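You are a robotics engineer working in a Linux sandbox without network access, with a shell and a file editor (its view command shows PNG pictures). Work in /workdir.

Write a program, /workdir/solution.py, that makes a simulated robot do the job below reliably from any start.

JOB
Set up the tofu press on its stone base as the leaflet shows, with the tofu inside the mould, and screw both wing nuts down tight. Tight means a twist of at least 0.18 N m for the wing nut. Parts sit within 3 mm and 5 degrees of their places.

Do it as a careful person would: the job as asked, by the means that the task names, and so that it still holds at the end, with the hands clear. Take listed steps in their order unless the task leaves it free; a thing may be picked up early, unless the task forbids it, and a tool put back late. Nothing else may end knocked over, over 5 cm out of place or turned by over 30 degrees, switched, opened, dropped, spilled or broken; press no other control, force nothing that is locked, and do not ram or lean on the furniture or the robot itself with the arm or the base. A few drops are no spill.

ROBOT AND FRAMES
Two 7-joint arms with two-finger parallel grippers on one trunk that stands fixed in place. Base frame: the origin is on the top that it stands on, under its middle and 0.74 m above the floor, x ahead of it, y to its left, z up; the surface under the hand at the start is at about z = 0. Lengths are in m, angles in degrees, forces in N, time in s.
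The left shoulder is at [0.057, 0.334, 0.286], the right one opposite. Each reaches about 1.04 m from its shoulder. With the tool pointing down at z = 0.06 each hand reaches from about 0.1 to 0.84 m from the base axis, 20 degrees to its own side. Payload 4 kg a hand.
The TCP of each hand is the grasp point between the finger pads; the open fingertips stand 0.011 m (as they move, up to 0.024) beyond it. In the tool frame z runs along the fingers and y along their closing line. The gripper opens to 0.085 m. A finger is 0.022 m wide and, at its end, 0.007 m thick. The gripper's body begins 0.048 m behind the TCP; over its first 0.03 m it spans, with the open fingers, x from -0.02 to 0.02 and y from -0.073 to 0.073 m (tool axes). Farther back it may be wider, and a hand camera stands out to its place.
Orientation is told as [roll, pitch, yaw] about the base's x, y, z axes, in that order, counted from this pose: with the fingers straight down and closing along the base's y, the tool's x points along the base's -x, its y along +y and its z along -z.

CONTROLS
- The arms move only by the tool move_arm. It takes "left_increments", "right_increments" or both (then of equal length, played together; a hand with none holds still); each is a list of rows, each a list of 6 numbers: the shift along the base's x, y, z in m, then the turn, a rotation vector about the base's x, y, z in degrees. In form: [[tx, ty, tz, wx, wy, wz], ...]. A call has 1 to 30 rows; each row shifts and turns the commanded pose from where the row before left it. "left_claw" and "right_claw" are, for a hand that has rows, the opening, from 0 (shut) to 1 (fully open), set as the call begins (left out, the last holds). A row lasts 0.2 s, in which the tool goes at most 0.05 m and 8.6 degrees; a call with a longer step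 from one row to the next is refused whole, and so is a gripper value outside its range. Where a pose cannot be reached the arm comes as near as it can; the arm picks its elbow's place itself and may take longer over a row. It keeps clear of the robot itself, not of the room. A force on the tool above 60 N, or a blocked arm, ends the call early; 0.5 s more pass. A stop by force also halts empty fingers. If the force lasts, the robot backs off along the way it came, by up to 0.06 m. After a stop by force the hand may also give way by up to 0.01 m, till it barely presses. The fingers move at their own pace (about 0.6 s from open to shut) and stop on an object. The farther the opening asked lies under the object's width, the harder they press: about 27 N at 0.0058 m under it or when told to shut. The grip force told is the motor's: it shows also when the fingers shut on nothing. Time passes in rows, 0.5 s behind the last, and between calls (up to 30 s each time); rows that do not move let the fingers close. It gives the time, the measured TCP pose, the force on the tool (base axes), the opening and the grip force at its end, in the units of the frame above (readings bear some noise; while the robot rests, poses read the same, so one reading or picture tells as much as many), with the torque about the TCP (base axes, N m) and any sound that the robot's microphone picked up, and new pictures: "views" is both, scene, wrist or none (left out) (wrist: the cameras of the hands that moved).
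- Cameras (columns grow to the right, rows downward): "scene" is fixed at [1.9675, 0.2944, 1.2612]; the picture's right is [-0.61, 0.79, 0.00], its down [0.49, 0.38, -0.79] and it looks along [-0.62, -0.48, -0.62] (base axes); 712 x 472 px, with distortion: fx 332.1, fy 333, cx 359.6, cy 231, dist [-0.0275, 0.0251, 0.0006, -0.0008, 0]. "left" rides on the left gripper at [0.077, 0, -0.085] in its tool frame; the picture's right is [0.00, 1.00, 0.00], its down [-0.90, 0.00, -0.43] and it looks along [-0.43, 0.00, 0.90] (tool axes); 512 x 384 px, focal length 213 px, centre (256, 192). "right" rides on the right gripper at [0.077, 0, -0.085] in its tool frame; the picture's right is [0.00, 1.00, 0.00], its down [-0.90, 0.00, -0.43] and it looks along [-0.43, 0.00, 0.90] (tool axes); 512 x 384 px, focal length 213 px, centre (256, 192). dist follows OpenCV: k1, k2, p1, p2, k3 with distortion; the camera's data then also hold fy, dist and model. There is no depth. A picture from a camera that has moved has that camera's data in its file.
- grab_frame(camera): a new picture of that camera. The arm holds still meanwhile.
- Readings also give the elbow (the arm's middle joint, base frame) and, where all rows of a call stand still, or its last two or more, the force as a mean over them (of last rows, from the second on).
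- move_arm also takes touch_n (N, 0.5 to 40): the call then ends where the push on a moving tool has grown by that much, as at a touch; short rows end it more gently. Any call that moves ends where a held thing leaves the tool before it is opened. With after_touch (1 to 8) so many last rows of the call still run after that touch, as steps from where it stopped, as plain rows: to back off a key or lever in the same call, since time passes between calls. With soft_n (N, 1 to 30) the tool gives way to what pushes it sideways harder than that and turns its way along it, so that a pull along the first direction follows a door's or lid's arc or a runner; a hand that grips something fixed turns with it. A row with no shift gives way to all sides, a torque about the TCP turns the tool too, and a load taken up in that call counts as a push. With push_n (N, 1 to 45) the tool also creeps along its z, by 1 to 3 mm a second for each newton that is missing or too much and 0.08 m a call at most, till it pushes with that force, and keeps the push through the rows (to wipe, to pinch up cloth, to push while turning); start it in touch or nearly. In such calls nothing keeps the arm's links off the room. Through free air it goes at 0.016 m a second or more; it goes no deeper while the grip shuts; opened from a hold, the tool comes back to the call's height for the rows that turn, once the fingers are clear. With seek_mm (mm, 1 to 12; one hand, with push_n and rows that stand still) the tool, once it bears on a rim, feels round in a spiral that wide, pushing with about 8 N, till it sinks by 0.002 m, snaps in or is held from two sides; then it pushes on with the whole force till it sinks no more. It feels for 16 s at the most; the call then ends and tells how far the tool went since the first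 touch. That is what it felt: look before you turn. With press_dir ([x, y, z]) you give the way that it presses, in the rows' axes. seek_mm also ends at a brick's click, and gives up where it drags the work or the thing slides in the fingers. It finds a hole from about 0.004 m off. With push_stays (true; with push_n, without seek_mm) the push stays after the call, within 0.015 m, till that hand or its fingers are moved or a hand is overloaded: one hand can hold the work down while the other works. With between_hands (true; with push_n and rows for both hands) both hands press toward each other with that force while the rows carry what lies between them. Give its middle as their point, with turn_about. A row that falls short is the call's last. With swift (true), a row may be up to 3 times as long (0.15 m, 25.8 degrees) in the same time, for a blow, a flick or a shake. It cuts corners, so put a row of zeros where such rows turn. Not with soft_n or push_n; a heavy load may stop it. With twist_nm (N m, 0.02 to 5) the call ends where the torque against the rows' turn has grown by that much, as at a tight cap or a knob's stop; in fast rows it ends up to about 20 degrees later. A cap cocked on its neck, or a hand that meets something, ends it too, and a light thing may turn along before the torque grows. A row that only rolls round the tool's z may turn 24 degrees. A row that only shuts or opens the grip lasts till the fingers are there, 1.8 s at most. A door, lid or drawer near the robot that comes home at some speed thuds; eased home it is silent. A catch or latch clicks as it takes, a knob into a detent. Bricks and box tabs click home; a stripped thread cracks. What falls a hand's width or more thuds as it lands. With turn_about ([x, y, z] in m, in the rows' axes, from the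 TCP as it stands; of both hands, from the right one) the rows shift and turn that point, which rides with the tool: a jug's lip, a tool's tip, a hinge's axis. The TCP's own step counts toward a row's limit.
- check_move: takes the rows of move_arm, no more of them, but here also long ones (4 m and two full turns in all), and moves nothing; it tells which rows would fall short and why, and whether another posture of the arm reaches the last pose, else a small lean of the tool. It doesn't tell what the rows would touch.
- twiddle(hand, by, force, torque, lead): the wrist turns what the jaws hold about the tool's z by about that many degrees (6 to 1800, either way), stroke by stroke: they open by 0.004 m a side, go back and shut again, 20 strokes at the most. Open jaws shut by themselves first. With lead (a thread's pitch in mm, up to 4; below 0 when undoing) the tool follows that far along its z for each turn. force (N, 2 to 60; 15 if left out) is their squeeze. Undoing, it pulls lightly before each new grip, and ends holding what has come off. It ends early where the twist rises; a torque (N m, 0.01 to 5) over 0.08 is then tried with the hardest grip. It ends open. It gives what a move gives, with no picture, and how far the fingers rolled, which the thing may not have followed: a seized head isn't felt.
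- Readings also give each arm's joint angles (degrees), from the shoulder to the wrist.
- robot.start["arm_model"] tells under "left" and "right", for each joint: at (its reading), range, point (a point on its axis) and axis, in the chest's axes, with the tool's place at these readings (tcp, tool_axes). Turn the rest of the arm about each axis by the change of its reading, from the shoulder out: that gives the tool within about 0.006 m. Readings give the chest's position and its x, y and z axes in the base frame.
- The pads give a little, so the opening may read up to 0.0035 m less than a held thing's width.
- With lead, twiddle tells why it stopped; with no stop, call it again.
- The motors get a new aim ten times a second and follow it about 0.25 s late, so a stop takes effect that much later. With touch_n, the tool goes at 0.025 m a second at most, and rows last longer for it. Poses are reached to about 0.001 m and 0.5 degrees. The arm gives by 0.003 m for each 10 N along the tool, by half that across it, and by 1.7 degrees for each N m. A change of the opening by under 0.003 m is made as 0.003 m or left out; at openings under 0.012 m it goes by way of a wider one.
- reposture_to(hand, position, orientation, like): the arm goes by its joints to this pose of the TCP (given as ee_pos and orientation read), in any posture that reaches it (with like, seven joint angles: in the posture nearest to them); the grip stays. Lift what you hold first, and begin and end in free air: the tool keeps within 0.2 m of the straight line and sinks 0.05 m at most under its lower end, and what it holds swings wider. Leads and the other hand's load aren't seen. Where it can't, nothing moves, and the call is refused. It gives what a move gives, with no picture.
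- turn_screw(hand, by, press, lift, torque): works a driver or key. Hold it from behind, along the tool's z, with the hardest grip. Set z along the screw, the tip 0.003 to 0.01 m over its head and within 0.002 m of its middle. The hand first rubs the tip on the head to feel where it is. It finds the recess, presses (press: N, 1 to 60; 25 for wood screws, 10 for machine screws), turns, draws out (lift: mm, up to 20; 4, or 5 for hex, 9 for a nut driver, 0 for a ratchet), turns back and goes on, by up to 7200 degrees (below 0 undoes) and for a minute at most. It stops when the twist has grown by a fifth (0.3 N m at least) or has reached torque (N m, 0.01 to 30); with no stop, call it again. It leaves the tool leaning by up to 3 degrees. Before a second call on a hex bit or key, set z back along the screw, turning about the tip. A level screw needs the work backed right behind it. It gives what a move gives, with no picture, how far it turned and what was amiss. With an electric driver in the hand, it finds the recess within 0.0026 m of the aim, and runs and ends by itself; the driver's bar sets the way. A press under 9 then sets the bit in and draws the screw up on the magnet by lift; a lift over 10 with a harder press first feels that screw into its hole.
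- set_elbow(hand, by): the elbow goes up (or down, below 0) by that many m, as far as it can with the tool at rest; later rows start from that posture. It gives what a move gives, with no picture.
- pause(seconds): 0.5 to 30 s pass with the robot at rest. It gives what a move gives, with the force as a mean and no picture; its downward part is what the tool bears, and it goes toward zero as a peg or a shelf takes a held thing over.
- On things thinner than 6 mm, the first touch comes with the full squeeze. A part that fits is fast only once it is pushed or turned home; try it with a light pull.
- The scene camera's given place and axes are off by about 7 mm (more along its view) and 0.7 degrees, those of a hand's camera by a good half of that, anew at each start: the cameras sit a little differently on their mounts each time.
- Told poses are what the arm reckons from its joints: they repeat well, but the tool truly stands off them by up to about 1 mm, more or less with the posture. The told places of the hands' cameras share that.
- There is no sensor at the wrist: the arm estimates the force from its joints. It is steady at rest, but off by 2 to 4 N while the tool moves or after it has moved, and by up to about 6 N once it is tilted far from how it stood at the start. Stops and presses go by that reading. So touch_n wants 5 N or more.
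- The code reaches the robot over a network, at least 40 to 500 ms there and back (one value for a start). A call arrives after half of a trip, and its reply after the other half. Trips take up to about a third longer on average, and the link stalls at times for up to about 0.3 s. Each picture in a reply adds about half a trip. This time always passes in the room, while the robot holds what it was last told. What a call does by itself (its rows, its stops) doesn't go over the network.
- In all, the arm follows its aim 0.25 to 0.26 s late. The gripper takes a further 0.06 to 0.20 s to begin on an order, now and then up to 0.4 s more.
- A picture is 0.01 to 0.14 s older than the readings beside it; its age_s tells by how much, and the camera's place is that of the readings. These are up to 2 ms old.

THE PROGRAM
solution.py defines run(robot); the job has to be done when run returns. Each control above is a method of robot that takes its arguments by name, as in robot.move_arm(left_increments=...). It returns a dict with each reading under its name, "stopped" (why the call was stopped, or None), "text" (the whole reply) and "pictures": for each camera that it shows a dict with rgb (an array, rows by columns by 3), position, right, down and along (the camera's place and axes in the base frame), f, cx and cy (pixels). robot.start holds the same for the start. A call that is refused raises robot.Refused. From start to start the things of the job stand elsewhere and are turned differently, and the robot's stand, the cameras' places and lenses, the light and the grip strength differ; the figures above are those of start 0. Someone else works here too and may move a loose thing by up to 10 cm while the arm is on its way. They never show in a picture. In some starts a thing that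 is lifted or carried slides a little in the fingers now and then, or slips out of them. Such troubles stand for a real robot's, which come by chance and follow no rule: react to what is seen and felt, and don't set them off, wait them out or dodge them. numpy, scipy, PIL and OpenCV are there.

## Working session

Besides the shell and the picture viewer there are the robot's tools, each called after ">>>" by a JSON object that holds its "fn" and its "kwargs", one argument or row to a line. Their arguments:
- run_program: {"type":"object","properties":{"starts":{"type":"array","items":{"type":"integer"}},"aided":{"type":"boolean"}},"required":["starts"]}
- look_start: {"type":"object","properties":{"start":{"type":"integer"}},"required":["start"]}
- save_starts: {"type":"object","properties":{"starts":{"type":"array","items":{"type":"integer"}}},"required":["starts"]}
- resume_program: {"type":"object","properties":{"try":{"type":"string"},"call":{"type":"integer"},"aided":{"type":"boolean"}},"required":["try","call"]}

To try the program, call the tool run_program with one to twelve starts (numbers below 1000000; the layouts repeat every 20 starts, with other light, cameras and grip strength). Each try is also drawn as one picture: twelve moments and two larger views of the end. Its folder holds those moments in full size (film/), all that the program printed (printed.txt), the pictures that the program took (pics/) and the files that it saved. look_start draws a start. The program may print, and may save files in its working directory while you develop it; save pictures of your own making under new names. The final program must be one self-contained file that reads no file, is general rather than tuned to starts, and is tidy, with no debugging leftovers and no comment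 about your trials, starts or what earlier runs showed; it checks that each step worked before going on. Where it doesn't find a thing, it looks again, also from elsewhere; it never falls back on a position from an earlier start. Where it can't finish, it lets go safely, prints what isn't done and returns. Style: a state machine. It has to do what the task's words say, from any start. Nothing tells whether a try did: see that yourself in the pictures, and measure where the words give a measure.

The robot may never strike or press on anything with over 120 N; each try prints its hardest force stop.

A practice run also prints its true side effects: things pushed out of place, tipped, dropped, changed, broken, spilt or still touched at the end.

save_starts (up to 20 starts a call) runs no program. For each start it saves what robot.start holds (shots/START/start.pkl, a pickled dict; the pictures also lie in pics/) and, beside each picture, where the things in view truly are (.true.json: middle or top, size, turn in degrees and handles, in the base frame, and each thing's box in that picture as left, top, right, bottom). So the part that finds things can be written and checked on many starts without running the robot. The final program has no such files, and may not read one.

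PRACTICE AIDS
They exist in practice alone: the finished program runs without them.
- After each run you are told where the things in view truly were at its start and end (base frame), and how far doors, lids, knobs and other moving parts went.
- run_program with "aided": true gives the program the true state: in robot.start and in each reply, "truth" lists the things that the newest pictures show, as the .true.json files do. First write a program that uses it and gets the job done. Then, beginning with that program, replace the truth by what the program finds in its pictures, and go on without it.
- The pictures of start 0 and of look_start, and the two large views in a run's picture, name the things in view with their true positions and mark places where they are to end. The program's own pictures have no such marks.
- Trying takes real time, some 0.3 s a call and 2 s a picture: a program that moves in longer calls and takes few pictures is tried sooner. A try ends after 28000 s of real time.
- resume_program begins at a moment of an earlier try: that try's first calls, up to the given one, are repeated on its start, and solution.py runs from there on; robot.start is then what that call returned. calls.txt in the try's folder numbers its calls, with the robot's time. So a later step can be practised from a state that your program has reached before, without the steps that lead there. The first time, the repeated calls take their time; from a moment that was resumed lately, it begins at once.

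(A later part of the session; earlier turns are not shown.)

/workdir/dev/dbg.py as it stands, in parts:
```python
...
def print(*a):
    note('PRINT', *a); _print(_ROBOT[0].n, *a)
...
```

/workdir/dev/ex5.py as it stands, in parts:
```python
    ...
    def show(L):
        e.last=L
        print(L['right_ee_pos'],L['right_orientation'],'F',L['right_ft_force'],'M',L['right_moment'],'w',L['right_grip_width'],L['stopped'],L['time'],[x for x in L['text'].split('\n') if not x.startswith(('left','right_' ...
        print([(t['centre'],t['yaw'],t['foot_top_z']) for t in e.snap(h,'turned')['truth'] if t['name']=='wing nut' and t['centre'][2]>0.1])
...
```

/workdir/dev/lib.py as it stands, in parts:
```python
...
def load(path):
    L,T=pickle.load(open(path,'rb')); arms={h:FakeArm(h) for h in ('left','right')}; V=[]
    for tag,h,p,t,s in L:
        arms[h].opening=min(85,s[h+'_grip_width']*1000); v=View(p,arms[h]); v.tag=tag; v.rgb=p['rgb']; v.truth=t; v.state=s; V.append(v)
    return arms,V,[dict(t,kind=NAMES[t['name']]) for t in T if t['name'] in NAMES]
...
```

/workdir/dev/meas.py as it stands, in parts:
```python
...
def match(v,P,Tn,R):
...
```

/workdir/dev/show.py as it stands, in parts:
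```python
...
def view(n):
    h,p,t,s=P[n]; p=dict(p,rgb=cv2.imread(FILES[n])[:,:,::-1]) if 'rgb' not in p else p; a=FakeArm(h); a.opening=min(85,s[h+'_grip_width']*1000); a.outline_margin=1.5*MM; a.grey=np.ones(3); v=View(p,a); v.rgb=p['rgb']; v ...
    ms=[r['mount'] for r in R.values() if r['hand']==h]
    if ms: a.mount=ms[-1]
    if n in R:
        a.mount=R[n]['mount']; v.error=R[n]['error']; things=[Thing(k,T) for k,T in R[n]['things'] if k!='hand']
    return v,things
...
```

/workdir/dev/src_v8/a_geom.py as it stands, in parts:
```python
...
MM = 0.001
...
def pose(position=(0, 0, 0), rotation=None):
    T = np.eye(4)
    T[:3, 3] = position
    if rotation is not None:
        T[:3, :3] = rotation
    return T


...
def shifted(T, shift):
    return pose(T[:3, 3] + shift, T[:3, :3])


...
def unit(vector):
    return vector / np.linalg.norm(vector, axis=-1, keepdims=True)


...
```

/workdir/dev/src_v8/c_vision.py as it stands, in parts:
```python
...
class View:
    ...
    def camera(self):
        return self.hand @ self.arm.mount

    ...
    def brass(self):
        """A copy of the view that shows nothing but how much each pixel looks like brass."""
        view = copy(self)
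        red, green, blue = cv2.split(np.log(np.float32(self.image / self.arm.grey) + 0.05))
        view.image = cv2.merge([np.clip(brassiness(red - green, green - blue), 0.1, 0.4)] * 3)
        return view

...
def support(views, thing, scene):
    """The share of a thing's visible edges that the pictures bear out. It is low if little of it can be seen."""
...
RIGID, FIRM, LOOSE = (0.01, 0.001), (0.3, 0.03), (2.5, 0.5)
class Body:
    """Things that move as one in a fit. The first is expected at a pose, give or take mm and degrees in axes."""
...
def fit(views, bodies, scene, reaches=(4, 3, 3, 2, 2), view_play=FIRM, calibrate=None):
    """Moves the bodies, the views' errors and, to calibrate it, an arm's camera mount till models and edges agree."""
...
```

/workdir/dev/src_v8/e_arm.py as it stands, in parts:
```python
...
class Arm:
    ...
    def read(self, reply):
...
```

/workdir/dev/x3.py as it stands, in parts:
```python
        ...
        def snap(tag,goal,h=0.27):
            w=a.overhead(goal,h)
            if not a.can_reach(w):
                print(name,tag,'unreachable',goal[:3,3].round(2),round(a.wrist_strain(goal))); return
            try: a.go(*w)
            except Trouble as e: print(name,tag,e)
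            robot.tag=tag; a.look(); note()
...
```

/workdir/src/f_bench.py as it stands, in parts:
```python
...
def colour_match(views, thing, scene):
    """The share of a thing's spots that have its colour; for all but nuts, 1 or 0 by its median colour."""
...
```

>>> {"fn": "run_program", "kwargs": {
  "starts": [80,83,85,88,90,91],
  "aided": true
}}

```text
start 80: the program ran to its end; ended at 2049 s after 1215 calls; force stops 0; side effects: none; picture: runs/055_start80/film.png
truly, at the start (base frame, m): stone press base middle [0.471, 0.059, 0.076], turned -20.0 degrees; drain board middle [0.558, -0.219, 0.019], turned 88.0 degrees; block of tofu middle [0.444, -0.264, 0.023], turned 88.0 degrees; pressing board middle [0.363, -0.261, 0.024], turned 88.0 degrees; round pressure block middle [0.446, -0.144, 0.023], turned 88.0 degrees; press crossbar middle [0.474, 0.45, 0.02], turned -180.0 degrees; long mould board middle [0.489, 0.33, 0.035], turned 90.0 degrees; short mould board middle [0.589, 0.33, 0.035], turned 90.0 degrees; long mould board middle [0.439, 0.33, 0.035], turned 90.0 degrees; short mould board middle [0.539, 0.33, 0.035], turned 90.0 degrees; wing nut middle [0.378, -0.115, 0.014], turned 25.0 degrees; wing nut middle [0.342, 0.364, 0.014], turned -170.0 degrees; mould board tray middle [0.474, 0.365, 0.009], turned 90.0 degrees; tofu tray middle [0.478, -0.216, 0.007], turned 88.0 degrees; tofu press leaflet middle [0.184, -0.015, 0.133], turned 93.0 degrees; patchwork cloth middle [0.27, 0.633, 0.024], its own corners [[0.267, 0.645, 0.006], [0.3, 0.749, 0.006], [0.241, 0.596, 0.031], [0.301, 0.58, 0.014]], 15% lying open
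truly, at the end (base frame, m): stone press base middle [0.472, 0.059, 0.076], turned -20.0 degrees; drain board middle [0.472, 0.06, 0.036], turned -20.0 degrees; pressing board middle [0.472, 0.059, 0.093], turned 160.0 degrees; round pressure block middle [0.472, 0.059, 0.102], turned 76.0 degrees; press crossbar middle [0.472, 0.058, 0.127], turned 160.0 degrees; long mould board middle [0.484, 0.092, 0.06], turned 160.0 degrees; short mould board middle [0.525, 0.041, 0.06], turned 69.0 degrees; long mould board middle [0.461, 0.028, 0.06], turned 160.0 degrees; short mould board middle [0.42, 0.079, 0.06], turned 69.0 degrees; wing nut middle [0.569, 0.023, 0.146], turned 2.0 degrees; wing nut middle [0.374, 0.095, 0.146], turned 163.0 degrees; tofu tray middle [0.478, -0.216, 0.007], turned 88.0 degrees; mould board tray middle [0.474, 0.365, 0.009], turned 90.0 degrees; patchwork cloth middle [0.27, 0.633, 0.024], its own corners [[0.267, 0.645, 0.006], [0.3, 0.749, 0.006], [0.241, 0.596, 0.031], [0.301, 0.58, 0.014]], 15% lying open; flat bamboo basket middle [0.295, 0.645, 0.018], turned 90.0 degrees
187 long board: dropped on purpose
554 pressing board: dropped on purpose
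686 crossbar: dropped on purpose
1215 The press is set up and both nuts are tight.

start 83: the program ran to its end; ended at 2659 s after 1316 calls; force stops 0; side effects: none; picture: runs/055_start83/film.png
truly, at the start (base frame, m): stone press base middle [0.524, 0.03, 0.076], turned 96.0 degrees; drain board middle [0.606, -0.285, 0.019], turned 87.0 degrees; block of tofu middle [0.492, -0.329, 0.023], turned 87.0 degrees; pressing board middle [0.411, -0.324, 0.024], turned 87.0 degrees; round pressure block middle [0.502, -0.188, 0.023], turned -48.0 degrees; press crossbar middle [0.525, 0.4, 0.02], turned -180.0 degrees; long mould board middle [0.54, 0.28, 0.035], turned 90.0 degrees; short mould board middle [0.64, 0.28, 0.035], turned 90.0 degrees; long mould board middle [0.49, 0.28, 0.035], turned 90.0 degrees; short mould board middle [0.59, 0.28, 0.035], turned 90.0 degrees; wing nut middle [0.427, -0.223, 0.014], turned -101.0 degrees; wing nut middle [0.416, 0.238, 0.014], turned 10.0 degrees; mould board tray middle [0.525, 0.315, 0.009], turned 90.0 degrees; tofu press leaflet middle [0.24, 0.02, 0.133], turned 90.0 degrees; tofu tray middle [0.526, -0.281, 0.007], turned 87.0 degrees; patchwork cloth middle [0.32, 0.583, 0.024], its own corners [[0.317, 0.595, 0.006], [0.35, 0.699, 0.006], [0.291, 0.547, 0.031], [0.352, 0.53, 0.014]], 15% lying open
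truly, at the end (base frame, m): stone press base middle [0.524, 0.03, 0.076], turned 96.0 degrees; drain board middle [0.524, 0.03, 0.036], turned 97.0 degrees; pressing board middle [0.524, 0.03, 0.093], turned 96.0 degrees; round pressure block middle [0.525, 0.03, 0.102], turned -74.0 degrees; press crossbar middle [0.524, 0.03, 0.127], turned 96.0 degrees; long mould board middle [0.49, 0.026, 0.06], turned 96.0 degrees; short mould board middle [0.518, 0.085, 0.06], turned -173.0 degrees; long mould board middle [0.558, 0.034, 0.06], turned 96.0 degrees; short mould board middle [0.531, -0.025, 0.06], turned -173.0 degrees; wing nut middle [0.512, 0.133, 0.146], turned 136.0 degrees; wing nut middle [0.535, -0.073, 0.146], turned -49.0 degrees; patchwork cloth middle [0.32, 0.583, 0.024], its own corners [[0.317, 0.595, 0.006], [0.35, 0.699, 0.006], [0.291, 0.547, 0.031], [0.352, 0.53, 0.014]], 15% lying open; flat bamboo basket middle [0.345, 0.595, 0.018], turned 90.0 degrees; mould board tray middle [0.525, 0.315, 0.009], turned 90.0 degrees; tofu tray middle [0.526, -0.281, 0.007], turned 87.0 degrees
189 long board: dropped on purpose
501 pressing board: dropped on purpose
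630 crossbar: dropped on purpose
794 wing nut: it does not stay on the stud
912 wing nut: it does not sit in its place
918 wing nut: it is not where it was seen
1120 wing nut: it is not where it was seen
1148 wing nut: it is not where it was seen
1177 wing nut: it is not where it was seen
1218 wing nut: it is not where it was seen
1238 wing nut: it is not where it was seen
1256 wing nut: it is not where it was seen
1276 wing nut: it is nowhere to be seen
1296 wing nut: it is nowhere to be seen
1314 wing nut: it is not where it was seen
1316 Not done: wing nut.

start 85: the program ran to its end; ended at 2245 s after 1053 calls; force stops 0; side effects: none; picture: runs/055_start85/film.png
truly, at the start (base frame, m): stone press base middle [0.512, 0.013, 0.076], turned -166.0 degrees; drain board middle [0.603, -0.258, 0.019], turned 102.0 degrees; block of tofu middle [0.504, -0.33, 0.023], turned 102.0 degrees; pressing board middle [0.296, -0.265, 0.019], turned -168.0 degrees; round pressure block middle [0.476, -0.214, 0.023], turned 102.0 degrees; press crossbar middle [0.525, 0.4, 0.02], turned -180.0 degrees; long mould board middle [0.54, 0.28, 0.035], turned 90.0 degrees; short mould board middle [0.64, 0.28, 0.035], turned 90.0 degrees; long mould board middle [0.49, 0.28, 0.035], turned 90.0 degrees; short mould board middle [0.59, 0.28, 0.035], turned 90.0 degrees; wing nut middle [0.407, -0.197, 0.014], turned 117.0 degrees; wing nut middle [0.298, 0.286, 0.009], turned 40.0 degrees; mould board tray middle [0.525, 0.315, 0.009], turned 90.0 degrees; tofu press leaflet middle [0.24, 0.02, 0.133], turned 90.0 degrees; tofu tray middle [0.525, -0.275, 0.007], turned 102.0 degrees; patchwork cloth middle [0.32, 0.583, 0.024], its own corners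 [[0.317, 0.595, 0.006], [0.35, 0.699, 0.006], [0.291, 0.547, 0.031], [0.352, 0.53, 0.014]], 15% lying open
truly, at the end (base frame, m): stone press base middle [0.512, 0.013, 0.076], turned -166.0 degrees; drain board middle [0.512, 0.013, 0.036], turned -166.0 degrees; pressing board middle [0.512, 0.014, 0.093], turned -166.0 degrees; round pressure block middle [0.512, 0.014, 0.102], turned 110.0 degrees; press crossbar middle [0.513, 0.013, 0.127], turned -166.0 degrees; long mould board middle [0.521, -0.02, 0.06], turned -166.0 degrees; short mould board middle [0.567, 0.027, 0.06], turned 104.0 degrees; long mould board middle [0.505, 0.046, 0.06], turned -166.0 degrees; short mould board middle [0.459, 0.0, 0.06], turned 104.0 degrees; wing nut middle [0.613, 0.038, 0.146], turned 90.0 degrees; wing nut middle [0.411, -0.012, 0.146], turned 34.0 degrees; patchwork cloth middle [0.32, 0.583, 0.024], its own corners [[0.317, 0.595, 0.006], [0.35, 0.699, 0.006], [0.291, 0.547, 0.031], [0.352, 0.53, 0.014]], 15% lying open; flat bamboo basket middle [0.345, 0.595, 0.018], turned 90.0 degrees; mould board tray middle [0.525, 0.315, 0.009], turned 90.0 degrees; tofu tray middle [0.525, -0.275, 0.007], turned 102.0 degrees
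180 long board: dropped on purpose
489 pressing board: dropped on purpose
628 crossbar: dropped on purpose
1053 The press is set up and both nuts are tight.

start 88: the program ran to its end; ended at 1963 s after 1197 calls; force stops 0; side effects: none; picture: runs/055_start88/film.png
truly, at the start (base frame, m): stone press base middle [0.523, -0.082, 0.076], turned -176.0 degrees; drain board middle [0.617, -0.351, 0.019], turned 88.0 degrees; block of tofu middle [0.503, -0.397, 0.023], turned 88.0 degrees; pressing board middle [0.422, -0.393, 0.024], turned 88.0 degrees; round pressure block middle [0.513, -0.252, 0.023], turned -131.0 degrees; press crossbar middle [0.525, 0.3, 0.02], turned -180.0 degrees; long mould board middle [0.54, 0.18, 0.035], turned 90.0 degrees; short mould board middle [0.64, 0.18, 0.035], turned 90.0 degrees; long mould board middle [0.49, 0.18, 0.035], turned 90.0 degrees; short mould board middle [0.59, 0.18, 0.035], turned 90.0 degrees; wing nut middle [0.335, -0.337, 0.009], turned -59.0 degrees; wing nut middle [0.396, 0.146, 0.014], turned 176.0 degrees; mould board tray middle [0.525, 0.215, 0.009], turned 90.0 degrees; tofu tray middle [0.537, -0.348, 0.007], turned 88.0 degrees; tofu press leaflet middle [0.241, -0.072, 0.133], turned 89.0 degrees
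truly, at the end (base frame, m): stone press base middle [0.523, -0.083, 0.076], turned -176.0 degrees; drain board middle [0.523, -0.083, 0.036], turned 3.0 degrees; pressing board middle [0.524, -0.082, 0.093], turned 3.0 degrees; round pressure block middle [0.524, -0.082, 0.102], turned -138.0 degrees; press crossbar middle [0.524, -0.083, 0.127], turned -177.0 degrees; long mould board middle [0.526, -0.117, 0.06], turned -176.0 degrees; short mould board middle [0.58, -0.08, 0.06], turned 93.0 degrees; long mould board middle [0.522, -0.049, 0.06], turned -177.0 degrees; short mould board middle [0.469, -0.086, 0.06], turned 93.0 degrees; wing nut middle [0.419, -0.089, 0.146], turned -120.0 degrees; wing nut middle [0.627, -0.076, 0.146], turned 148.0 degrees; patchwork cloth middle [0.32, 0.483, 0.024], its own corners [[0.317, 0.495, 0.006], [0.35, 0.599, 0.006], [0.291, 0.447, 0.031], [0.352, 0.43, 0.014]], 15% lying open; flat bamboo basket middle [0.345, 0.495, 0.018], turned 90.0 degrees; tofu tray middle [0.537, -0.348, 0.007], turned 88.0 degrees; mould board tray middle [0.525, 0.215, 0.009], turned 90.0 degrees
189 long board: dropped on purpose
543 pressing board: dropped on purpose
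681 crossbar: dropped on purpose
1197 The press is set up and both nuts are tight.

start 90: the program ran to its end; ended at 2010 s after 1196 calls; force stops 0; side effects: none; picture: runs/055_start90/film.png
truly, at the start (base frame, m): stone press base middle [0.536, 0.008, 0.076], turned 2.0 degrees; drain board middle [0.609, -0.268, 0.019], turned 89.0 degrees; block of tofu middle [0.496, -0.317, 0.023], turned 89.0 degrees; pressing board middle [0.415, -0.316, 0.024], turned 89.0 degrees; round pressure block middle [0.511, -0.168, 0.023], turned -144.0 degrees; press crossbar middle [0.603, 0.413, 0.02], turned -11.0 degrees; long mould board middle [0.54, 0.28, 0.035], turned 90.0 degrees; short mould board middle [0.64, 0.28, 0.035], turned 90.0 degrees; long mould board middle [0.49, 0.28, 0.035], turned 90.0 degrees; short mould board middle [0.59, 0.28, 0.035], turned 90.0 degrees; wing nut middle [0.301, -0.316, 0.009], turned 174.0 degrees; wing nut middle [0.438, 0.355, 0.014], turned 26.0 degrees; mould board tray middle [0.525, 0.315, 0.009], turned 90.0 degrees; tofu press leaflet middle [0.242, 0.043, 0.133], turned 89.0 degrees; tofu tray middle [0.529, -0.267, 0.007], turned 89.0 degrees; patchwork cloth middle [0.32, 0.583, 0.024], its own corners [[0.317, 0.595, 0.006], [0.35, 0.699, 0.006], [0.291, 0.547, 0.031], [0.352, 0.53, 0.014]], 15% lying open
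truly, at the end (base frame, m): stone press base middle [0.537, 0.009, 0.076], turned 2.0 degrees; drain board middle [0.537, 0.009, 0.036], turned 2.0 degrees; pressing board middle [0.538, 0.009, 0.093], turned 1.0 degrees; round pressure block middle [0.537, 0.009, 0.102], turned -148.0 degrees; press crossbar middle [0.537, 0.008, 0.127], turned 3.0 degrees; long mould board middle [0.539, -0.025, 0.06], turned -178.0 degrees; short mould board middle [0.592, 0.01, 0.06], turned 92.0 degrees; long mould board middle [0.536, 0.043, 0.06], turned -178.0 degrees; short mould board middle [0.483, 0.007, 0.06], turned 92.0 degrees; wing nut middle [0.64, 0.013, 0.146], turned 150.0 degrees; wing nut middle [0.433, 0.004, 0.146], turned -34.0 degrees; patchwork cloth middle [0.32, 0.583, 0.024], its own corners [[0.317, 0.595, 0.006], [0.35, 0.699, 0.006], [0.291, 0.547, 0.031], [0.352, 0.53, 0.014]], 15% lying open; flat bamboo basket middle [0.345, 0.595, 0.018], turned 90.0 degrees; mould board tray middle [0.525, 0.315, 0.009], turned 90.0 degrees; tofu tray middle [0.529, -0.267, 0.007], turned 89.0 degrees
179 long board: dropped on purpose
552 pressing board: dropped on purpose
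702 crossbar: dropped on purpose
1196 The press is set up and both nuts are tight.

start 91: the program ran to its end; ended at 2188 s after 1255 calls; force stops 0; side effects: none; picture: runs/055_start91/film.png
truly, at the start (base frame, m): stone press base middle [0.501, 0.067, 0.076], turned -145.0 degrees; drain board middle [0.584, -0.218, 0.019], turned 90.0 degrees; block of tofu middle [0.472, -0.268, 0.023], turned 90.0 degrees; pressing board middle [0.391, -0.268, 0.024], turned 90.0 degrees; round pressure block middle [0.49, -0.175, 0.023], turned 2.0 degrees; press crossbar middle [0.475, 0.45, 0.02], turned -180.0 degrees; long mould board middle [0.49, 0.33, 0.035], turned 90.0 degrees; short mould board middle [0.59, 0.33, 0.035], turned 90.0 degrees; long mould board middle [0.44, 0.33, 0.035], turned 90.0 degrees; short mould board middle [0.54, 0.33, 0.035], turned 90.0 degrees; wing nut middle [0.361, -0.146, 0.014], turned -175.0 degrees; wing nut middle [0.342, 0.308, 0.014], turned -135.0 degrees; tofu press leaflet middle [0.189, -0.041, 0.133], turned 93.0 degrees; mould board tray middle [0.475, 0.365, 0.009], turned 90.0 degrees; tofu tray middle [0.504, -0.218, 0.007], turned 90.0 degrees
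truly, at the end (base frame, m): stone press base middle [0.501, 0.067, 0.076], turned -145.0 degrees; drain board middle [0.501, 0.068, 0.036], turned 35.0 degrees; pressing board middle [0.501, 0.068, 0.093], turned 35.0 degrees; round pressure block middle [0.502, 0.068, 0.102], turned -28.0 degrees; press crossbar middle [0.501, 0.068, 0.127], turned -146.0 degrees; long mould board middle [0.481, 0.096, 0.06], turned 35.0 degrees; short mould board middle [0.546, 0.099, 0.06], turned 125.0 degrees; long mould board middle [0.52, 0.04, 0.06], turned 35.0 degrees; short mould board middle [0.455, 0.036, 0.06], turned 125.0 degrees; wing nut middle [0.587, 0.126, 0.146], turned 157.0 degrees; wing nut middle [0.415, 0.008, 0.146], turned -145.0 degrees; mould board tray middle [0.475, 0.365, 0.009], turned 90.0 degrees; patchwork cloth middle [0.271, 0.633, 0.024], its own corners [[0.268, 0.645, 0.006], [0.3, 0.749, 0.006], [0.241, 0.596, 0.031], [0.302, 0.58, 0.014]], 15% lying open; flat bamboo basket middle [0.295, 0.645, 0.018], turned 90.0 degrees; tofu tray middle [0.504, -0.218, 0.007], turned 90.0 degrees
183 long board: dropped on purpose
386 long board: it is not where it was seen
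657 pressing board: dropped on purpose
789 crossbar: dropped on purpose
1255 The press is set up and both nuts are tight.
```

```bash
cd /workdir; ./n 055_start83 745 1150 "$(cat X)|stray|stroke|slides|twists|watch|check|pried" | cut -c1-170 | head -50; python dev/show.py 055_start83 794 909 912 >/dev/null
```

```text
 748 pick 0.99 [0.78 0.51 0.55] 19.20 20.50 [-2. 0.4 3.3] T[0 -1 2]/90
 752 take_over wing nut
 759 pick 0.50 [-0.02 -0.37 0.12] 43.70 20.80 [-0.4 -0.2 1.4] T[-1 -2 2]/25
 768 spot [414 27 300] [0.56 -0.51 -0.65]
 788 start_thread wing nut
 794 on stud 0.19 [0.42 0.03 -0.05] T[-3 -1 0]/0
 794 PRINT wing nut: it does not stay on the stud
 802 fits [0.59 0.57 0.6 0.21 0.56 0.43 0.31 0.45 0.26 0.44 0.22]
 802 examine 0.60 [535.59 -73.27 149.83] [-0.05 0.01 1.] T[-1 0 3]/0
 802 return_to_nut wing nut
 885 stop: stopped in row 3 (right hand): the held thing left the tool; the commanded pose is now the measured one
 890 stop: stopped in row 13 (right hand): the torque grew by the amount asked; the commanded pose is now the measured one
 902 stop: stopped in row 4 (right hand): the held thing left the tool; the commanded pose is now the measured one
 912 INSPECT wing nut 0.20 [0.12 0.63 -1.36] [0.24 0.74 -1.19] T[1 0 1]/0
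 912 PRINT wing nut: it does not sit in its place
 918 fits [0.5 0.42 0.24 0.21 0.47 0.34 0.33 0.23 0.34 0.2 0.35]
 918 examine 0.50 [536.52 -72.47 143.72] [-0.01 -0.02 1.] T[-2 -1 2]/0
 918 PRINT wing nut: it is not where it was seen
 918 look_nearby wing nut
 927 look_around wing nut
 946 fits [0.26 0.37 0.57 0.17 0.66 0.34 0.31 0.33 0.31 0.28 0.33]
 946 examine 0.66 [427.17 -226.01 10.06] [-0.25 0.97 -0.01] T[-1 1 4]/90
 946 plan [('right', 'pass on', 0, 35, [438, -264, 99]), ('left', 'fit', 0, 57, [514, 134, 141])]
 953 pick 0.70 [0.41 0.47 2.39] 19.50 20.40 [-0.6 0.8 2.1] T[-1 -2 4]/90
 958 RISE right [22.7 34.1 25.3 125.1 -57.7 33.4 -50.3]
 963 take_over wing nut
 970 pick 0.65 [0.61 0.05 0.62] 43.70 21.10 [-0.3 0.6 0.5] T[1 0 1]/24
 975 UNTANGLE right [96.4 -31.8 87.2 100.2 32. 82.5 76.1]
 975 RISE right [96.4 -31.8 87.2 100.2 32. 82.5 76.1]
 981 spot [499 -101 289] [0.08 0.89 -0.46]
1001 start_thread wing nut
1007 on stud 0.39 [-0.13 0.16 -0.11] T[0 0 1]/0
1093 stop: stopped in row 27 (left hand): the torque grew by the amount asked; the commanded pose is now the measured one
1102 stop: stopped in row 4 (left hand): the held thing left the tool; the commanded pose is now the measured one
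1112 INSPECT wing nut 0.41 [0.58 -0.27 -1.72] [-0.65 -0.1 1.99] T[-1 0 1]/0
1120 fits [0.17 0.02 0.13 0.11 0.35 -0.01 -0.02 -0.01 -0.02 -0.01 -0.02]
1120 examine 0.35 [386.05 -162.85 7.59] [0.01 0.85 -0.52] T[149 90 138]/0
1120 PRINT wing nut: it is not where it was seen
1120 look_nearby wing nut
1129 look_around wing nut
1148 fits [0.53 0.37 0.49 0.27 0.5 0.34 0.29 0.41 0.18 0.39 0.18]
1148 examine 0.53 [536.79 -73.94 143.79] [-0.03 0.02 1.] T[-2 1 2]/0
1148 PRINT wing nut: it is not where it was seen
1148 look_nearby wing nut
1148 look_around wing nut
```

View /workdir/v/s.png

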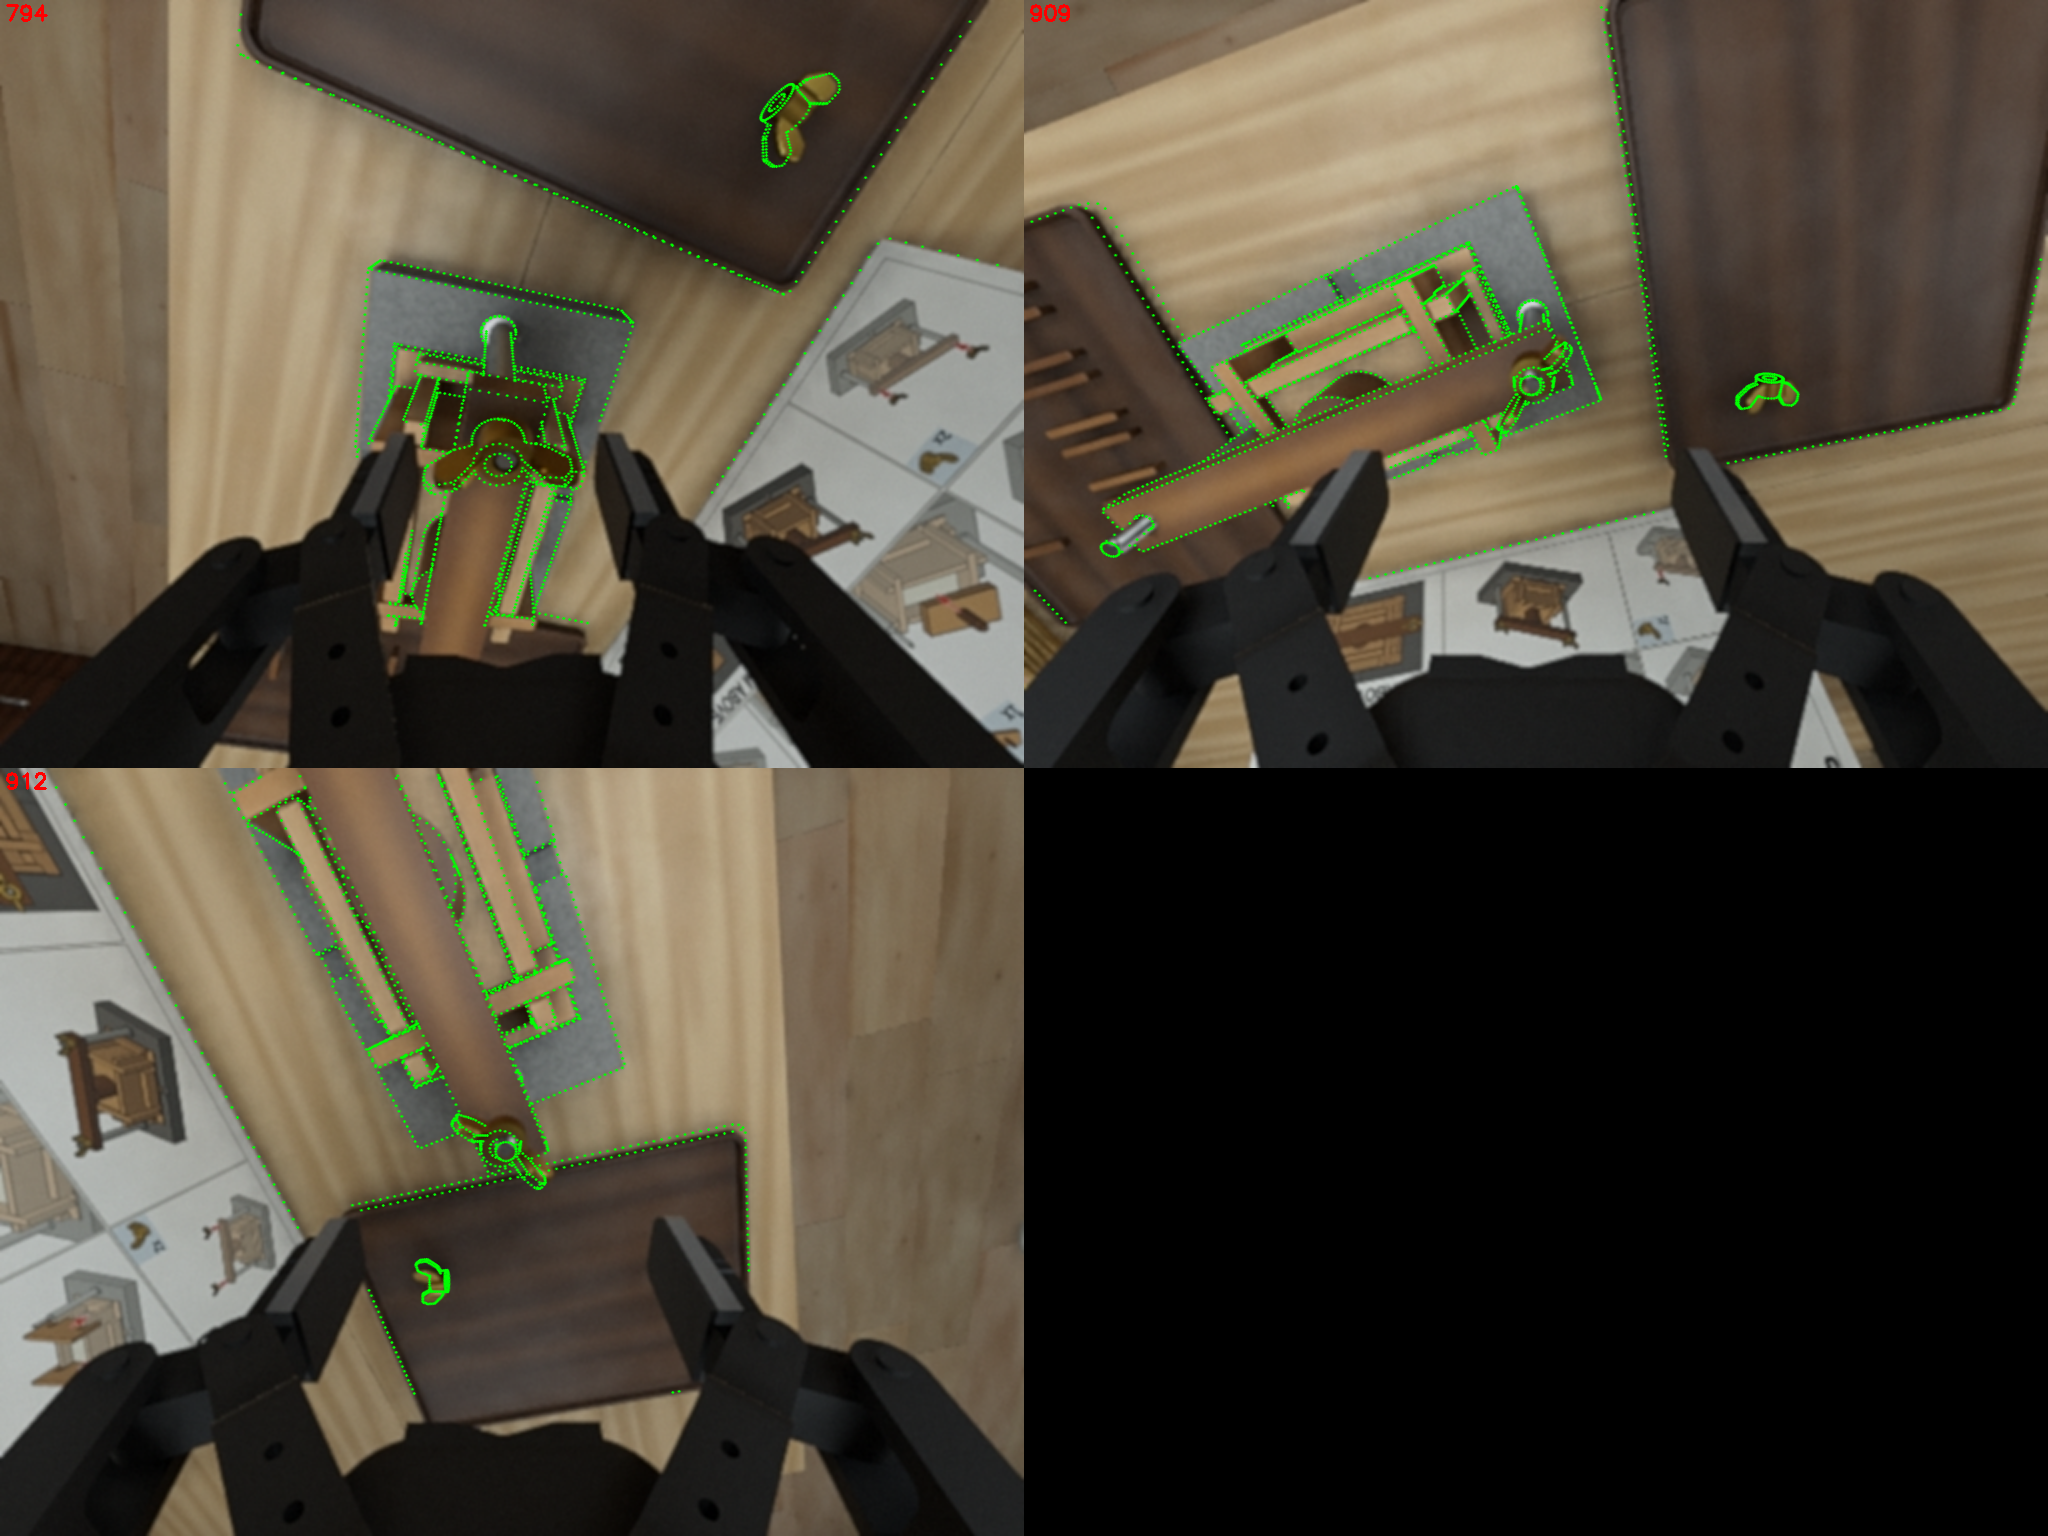

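```bash
cd /workdir; cat dev/show.py | head -30; cat > dev/t15.py <<'E'
import sys; pats=sys.argv[1:]
import glob as _g
rng=__import__('numpy').random.default_rng(0); OUT=[]
for d in [d for p in pats for d in sorted(_g.glob(f'/workdir/runs/{p}_*'))]:
    sys.argv=['x',d.split('/')[-1]]; __name__='x'
    exec(open('/workdir/dev/show.py').read())
    def note(*a): pass
    S=pickle.load(open(run+'/snap.pkl','rb')); s=S[max(S)]; rows=[]
    N=[(int(l[:4]),l[5:12]) for l in open(run+'/notes.txt',errors='ignore') if l[5:].startswith(('on stud','INSPECT wing'))]
    for n,tag in N:
        calls=[n] if tag[0]=='o' else [n-3,n]
        try: W=[view(k) for k in calls]
        except Exception as e: continue
        V=[w[0] for w in W]; things=W[-1][1]
        for v in V: v.arm.grey=s['arms'][int(v.arm.name=='left')][1]; v.arm.outline_margin=1.5*MM
        nuts=[t for t in things if t.kind=='wing nut' and t.pose[2,3]>0.12]
        nut=min(nuts,key=lambda t:np.linalg.norm(t.centre-V[-1].camera[:3,3]-V[-1].camera[:3,2]*0.15))
        B=[v.brass() for v in V]; r=[]
        base=[t for t in things if t.kind=='base'][0]
        for k,p in enumerate([nut.pose, shifted(nut.pose,unit(base.centre-nut.centre)*(1,1,0)*0.045)]):
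            nut.pose=p
            if k: fit(V,[Body([nut],3,3)],things,view_play=RIGID)
            r+=[support(V,nut,things),support(B,nut,things),colour_match(V,nut,things)]
        rows.append(r); OUT.append(r)
    rows=np.array(rows)
    if len(rows): print(d[-11:],'true min',rows[:,:3].min(0),'null max',rows[:,3:].max(0),'grey',V[0].arm.grey.mean().round(2))
E
python dev/t15.py 053 054 055
```

```text
# usage: show.py run call [call...] -> overlay of the recorded things on pictures (or plain picture)
exec(open('/workdir/dev/lib.py').read())
import os
run=sys.argv[1]; run=run if os.path.isdir(run) else sorted(glob.glob(f'/workdir/runs/{run}*'))[-1]
def open_run(run):
    global P,R,FILES
    P,R=pickle.load(open(run+'/log.pkl','rb')); R={r['n']:r for r in R}
    FILES=dict(zip(P,sorted(glob.glob(run+'/pics/*[tf]t.png')+glob.glob(run+'/pics/*_right.png'),key=lambda f:int(os.path.basename(f).split('_')[0]))[-len(P):]))
open_run(run)
def view(n):
    h,p,t,s=P[n]; p=dict(p,rgb=cv2.imread(FILES[n])[:,:,::-1]) if 'rgb' not in p else p; a=FakeArm(h); a.opening=min(85,s[h+'_grip_width']*1000); a.outline_margin=1.5*MM; a.grey=np.ones(3); v=View(p,a); v.rgb=p['rgb']; v.truth=t; v.state=s; things=[]
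    ms=[r['mount'] for r in R.values() if r['hand']==h]
    if ms: a.mount=ms[-1]
    if n in R:
        a.mount=R[n]['mount']; v.error=R[n]['error']; things=[Thing(k,T) for k,T in R[n]['things'] if k!='hand']
    return v,things
if __name__=='__main__' and len(sys.argv)>2:
    ims=[]; sc=float(os.environ.get('S',2)); crop=os.environ.get('C')
    for a in sys.argv[2:]:
        plain=a.endswith('p'); n=int(a.rstrip('p')); n=min(P,key=lambda k:abs(k-n))
        v,things=view(n); im=draw(v,[] if plain else things,scale=sc,crop=False)
        if crop:
            x0,y0,x1,y1=[int(int(c)*sc) for c in crop.split(',')]; im=im[y0:y1,x0:x1].copy()
        cv2.putText(im,str(n),(5,20),0,0.7,(0,0,255),2); ims.append(im)
    cv2.imwrite('/workdir/v/s.png',tile(ims,2100))
053_start60 true min [0.44 0.23 0.91] null max [0.09 0.01 0.03] grey 1.16
053_start63 true min [0.34 0.26 0.94] null max [0.1 0.  0. ] grey 1.02
053_start69 true min [0.48 0.39 0.92] null max [0.15 0.   0.01] grey 1.21
053_start71 true min [0.42 0.19 0.85] null max [0.11 0.01 0.24] grey 1.23
053_start72 true min [0.46 0.35 0.93] null max [0.08 0.   0.14] grey 1.04
053_start74 true min [0.44 0.33 0.85] null max [0.18 0.04 0.07] grey 1.04
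053_start77 true min [0.49 0.35 0.95] null max [0.12 0.04 0.05] grey 1.08
053_start78 true min [0.41 0.21 0.92] null max [0.07 0.   0.  ] grey 1.01
054_start81 true min [0.45 0.34 0.97] null max [0.16 0.03 0.03] grey 1.13
054_start82 true min [0.4  0.22 0.86] null max [0.1  0.01 0.02] grey 1.26
054_start84 true min [0.24 0.22 0.93] null max [0.16 0.04 0.06] grey 1.17
054_start86 true min [0.41 0.28 0.91] null max [0.09 0.   0.  ] grey 1.26
054_start87 true min [0.49 0.37 0.95] null max [0.17 0.06 0.49] grey 1.13
054_start89 true min [0.46 0.29 0.91] null max [0.14 0.01 0.  ] grey 1.07
055_start80 true min [0.46 0.21 0.92] null max [0.08 0.02 0.15] grey 1.21
055_start83 true min [0.19 0.14 0.8 ] null max [0.09 0.   0.  ] grey 1.24
055_start85 true min [0.5  0.26 0.91] null max [0.15 0.   0.01] grey 1.22
055_start88 true min [0.29 0.21 0.96] null max [0.1  0.   0.32] grey 1.1
055_start90 true min [0.42 0.32 0.93] null max [0.08 0.   0.  ] grey 1.03
055_start91 true min [0.42 0.31 0.91] null max [0.09 0.03 0.27] grey 1.14
```

```bash
cd /workdir; python - <<'E'
import glob,re,collections,numpy as np
D=collections.defaultdict(list)
for d in glob.glob('runs/04[589]_*')+glob.glob('runs/05[345]_*'):
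    kind=None
    for l in open(d+'/notes.txt',errors='ignore'):
        m=re.match(r" *\d+ \w+ \['([a-z ]+)'\]",l)
        if m: kind=m[1]
        m=re.match(r' *(\d+) (examine|pick) ([\d.]+) .*T\[ *(-?\d+) +(-?\d+) +(-?\d+)\]',l)
        if m:
            ok=max(abs(int(m[i])) for i in (4,5,6))<=4
            D[m[2],kind,ok].append(float(m[3]))
for k,v in sorted(D.items()): print(k,len(v),np.sort(v)[:7] if k[2] else np.sort(v)[::-1][:12])
E
```

```text
('examine', 'block', False) 1 [0.54]
('examine', 'block', True) 43 [0.68 0.73 0.75 0.78 0.79 0.83 0.84]
('examine', 'crossbar', False) 1 [0.78]
('examine', 'crossbar', True) 48 [0.79 0.84 0.85 0.87 0.88 0.88 0.88]
('examine', 'drain board', True) 49 [0.8  0.81 0.81 0.81 0.82 0.82 0.82]
('examine', 'long board', False) 9 [0.77 0.62 0.62 0.61 0.59 0.56 0.35 0.28 0.26]
('examine', 'long board', True) 105 [0.65 0.65 0.67 0.69 0.7  0.71 0.71]
('examine', 'pressing board', False) 1 [0.29]
('examine', 'pressing board', True) 50 [0.8  0.81 0.82 0.82 0.83 0.83 0.85]
('examine', 'short board', False) 4 [0.51 0.49 0.38 0.3 ]
('examine', 'short board', True) 115 [0.67 0.69 0.69 0.7  0.71 0.71 0.72]
('examine', 'tofu', False) 6 [0.4  0.32 0.28 0.22 0.16 0.15]
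('examine', 'tofu', True) 50 [0.76 0.82 0.82 0.84 0.84 0.84 0.84]
('examine', 'wing nut', False) 12 [0.63 0.38 0.38 0.35 0.35 0.35 0.35 0.31 0.3  0.28 0.27 0.22]
('examine', 'wing nut', True) 151 [0.36 0.44 0.48 0.5  0.52 0.53 0.53]
('pick', 'block', True) 43 [0.65 0.79 0.8  0.83 0.84 0.84 0.85]
('pick', 'crossbar', False) 1 [0.8]
('pick', 'crossbar', True) 47 [0.83 0.83 0.86 0.89 0.89 0.9  0.9 ]
('pick', 'drain board', True) 44 [0.78 0.78 0.79 0.79 0.79 0.79 0.79]
('pick', 'long board', False) 4 [0.59 0.58 0.54 0.51]
('pick', 'long board', True) 106 [0.67 0.73 0.75 0.77 0.77 0.79 0.8 ]
('pick', 'pressing board', True) 50 [0.7  0.7  0.71 0.71 0.71 0.71 0.71]
('pick', 'short board', True) 99 [0.66 0.71 0.71 0.78 0.78 0.79 0.8 ]
('pick', 'tofu', True) 50 [0.58 0.75 0.75 0.77 0.8  0.81 0.82]
('pick', 'wing nut', True) 183 [0.37 0.39 0.4  0.41 0.42 0.43 0.45]
```

```bash
cd /workdir; python - <<'E'
import glob,re,collections,numpy as np
for d in sorted(glob.glob('runs/04[589]_*')+glob.glob('runs/05[345]_*')):
    kind=None
    for l in open(d+'/notes.txt',errors='ignore'):
        m=re.match(r" *\d+ \w+ \['([a-z ]+)'\]",l)
        if m: kind=m[1]
        m=re.match(r' *(\d+) (examine) ([\d.]+) .*T\[ *(-?\d+) +(-?\d+) +(-?\d+)\]',l)
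        if m:
            ok=max(abs(int(m[i])) for i in (4,5,6))<=4
            if (not ok and float(m[3])>0.52) or (ok and float(m[3])<0.6): print(d[5:],kind,re.sub(' +',' ',l.strip()))
E
```

```text
045_start16 wing nut 635 examine 0.48 [360.25 308.21 13.79] [0.14 0.99 0.02] T[-2 -1 0]/90
045_start16 wing nut 665 examine 0.55 [427.37 327.51 11.57] [ 0.31 0.95 -0. ] T[ 0 -2 2]/90
045_start16 wing nut 677 examine 0.59 [433.92 346.07 11.33] [ 0.29 0.96 -0.01] T[ 0 -2 3]/90
045_start31 wing nut 704 examine 0.58 [341.82 307.92 13.59] [0.14 0.99 0.02] T[0 0 0]/90
045_start31 wing nut 870 examine 0.55 [ 361.23 -145.04 14.13] [0.16 0.99 0.02] T[ 0 -1 0]/90
045_start52 wing nut 862 examine 0.44 [319.52 263.22 9.49] [-0.04 1. 0. ] T[ 0 -1 0]/90
045_start70 wing nut 674 examine 0.58 [435.28 354.46 13.03] [0.29 0.96 0.01] T[0 0 1]/90
048_start57 crossbar 627 examine 0.78 [533.7 329.9 10.5] [-0. -0.01 1. ] T[-10 0 1]/0
048_start60 long board 285 examine 0.77 [650.79 380.81 39.33] [-0.15 -0.28 -0.95] T[-162 -50 -4]/0
048_start60 long board 300 examine 0.56 [651.26 379.87 39.25] [-0.15 -0.31 -0.94] T[-162 -49 -4]/0
048_start60 long board 315 examine 0.59 [651.22 365.75 39.6 ] [-0.15 -0.32 -0.94] T[-162 -35 -5]/0
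048_start60 long board 331 examine 0.61 [650.52 361.28 39.24] [-0.16 -0.3 -0.94] T[-162 -30 -4]/0
048_start60 long board 346 examine 0.62 [650.58 373.99 38.69] [-0.17 -0.31 -0.94] T[-162 -43 -4]/0
048_start60 long board 358 examine 0.62 [650.5 373.77 38.94] [-0.17 -0.3 -0.94] T[-161 -43 -4]/0
048_start61 block 479 examine 0.54 [ 320.73 -400.86 17.62] [ 0. -0. 1.] T[ 1 -37 0]/0
049_start60 wing nut 953 examine 0.36 [326.03 -84.15 10.34] [-0.04 -0.07 -1. ] T[-2 -2 4]/172
054_start87 wing nut 1016 examine 0.63 [ 390.13 -188.17 9.35] [ 0.31 0.95 -0.08] T[0 0 5]/90
055_start83 wing nut 918 examine 0.50 [536.52 -72.47 143.72] [-0.01 -0.02 1. ] T[-2 -1 2]/0
055_start83 wing nut 1148 examine 0.53 [536.79 -73.94 143.79] [-0.03 0.02 1. ] T[-2 1 2]/0
055_start83 wing nut 1238 examine 0.52 [537.28 -72.78 146.44] [-0.01 0.05 1. ] T[-2 0 0]/0
055_start83 wing nut 1256 examine 0.53 [535.43 -74.02 142.37] [0.04 0.05 1. ] T[0 1 4]/0
055_start83 wing nut 1314 examine 0.53 [535.94 -73.78 142.84] [0. 0.02 1. ] T[-1 1 3]/0
```

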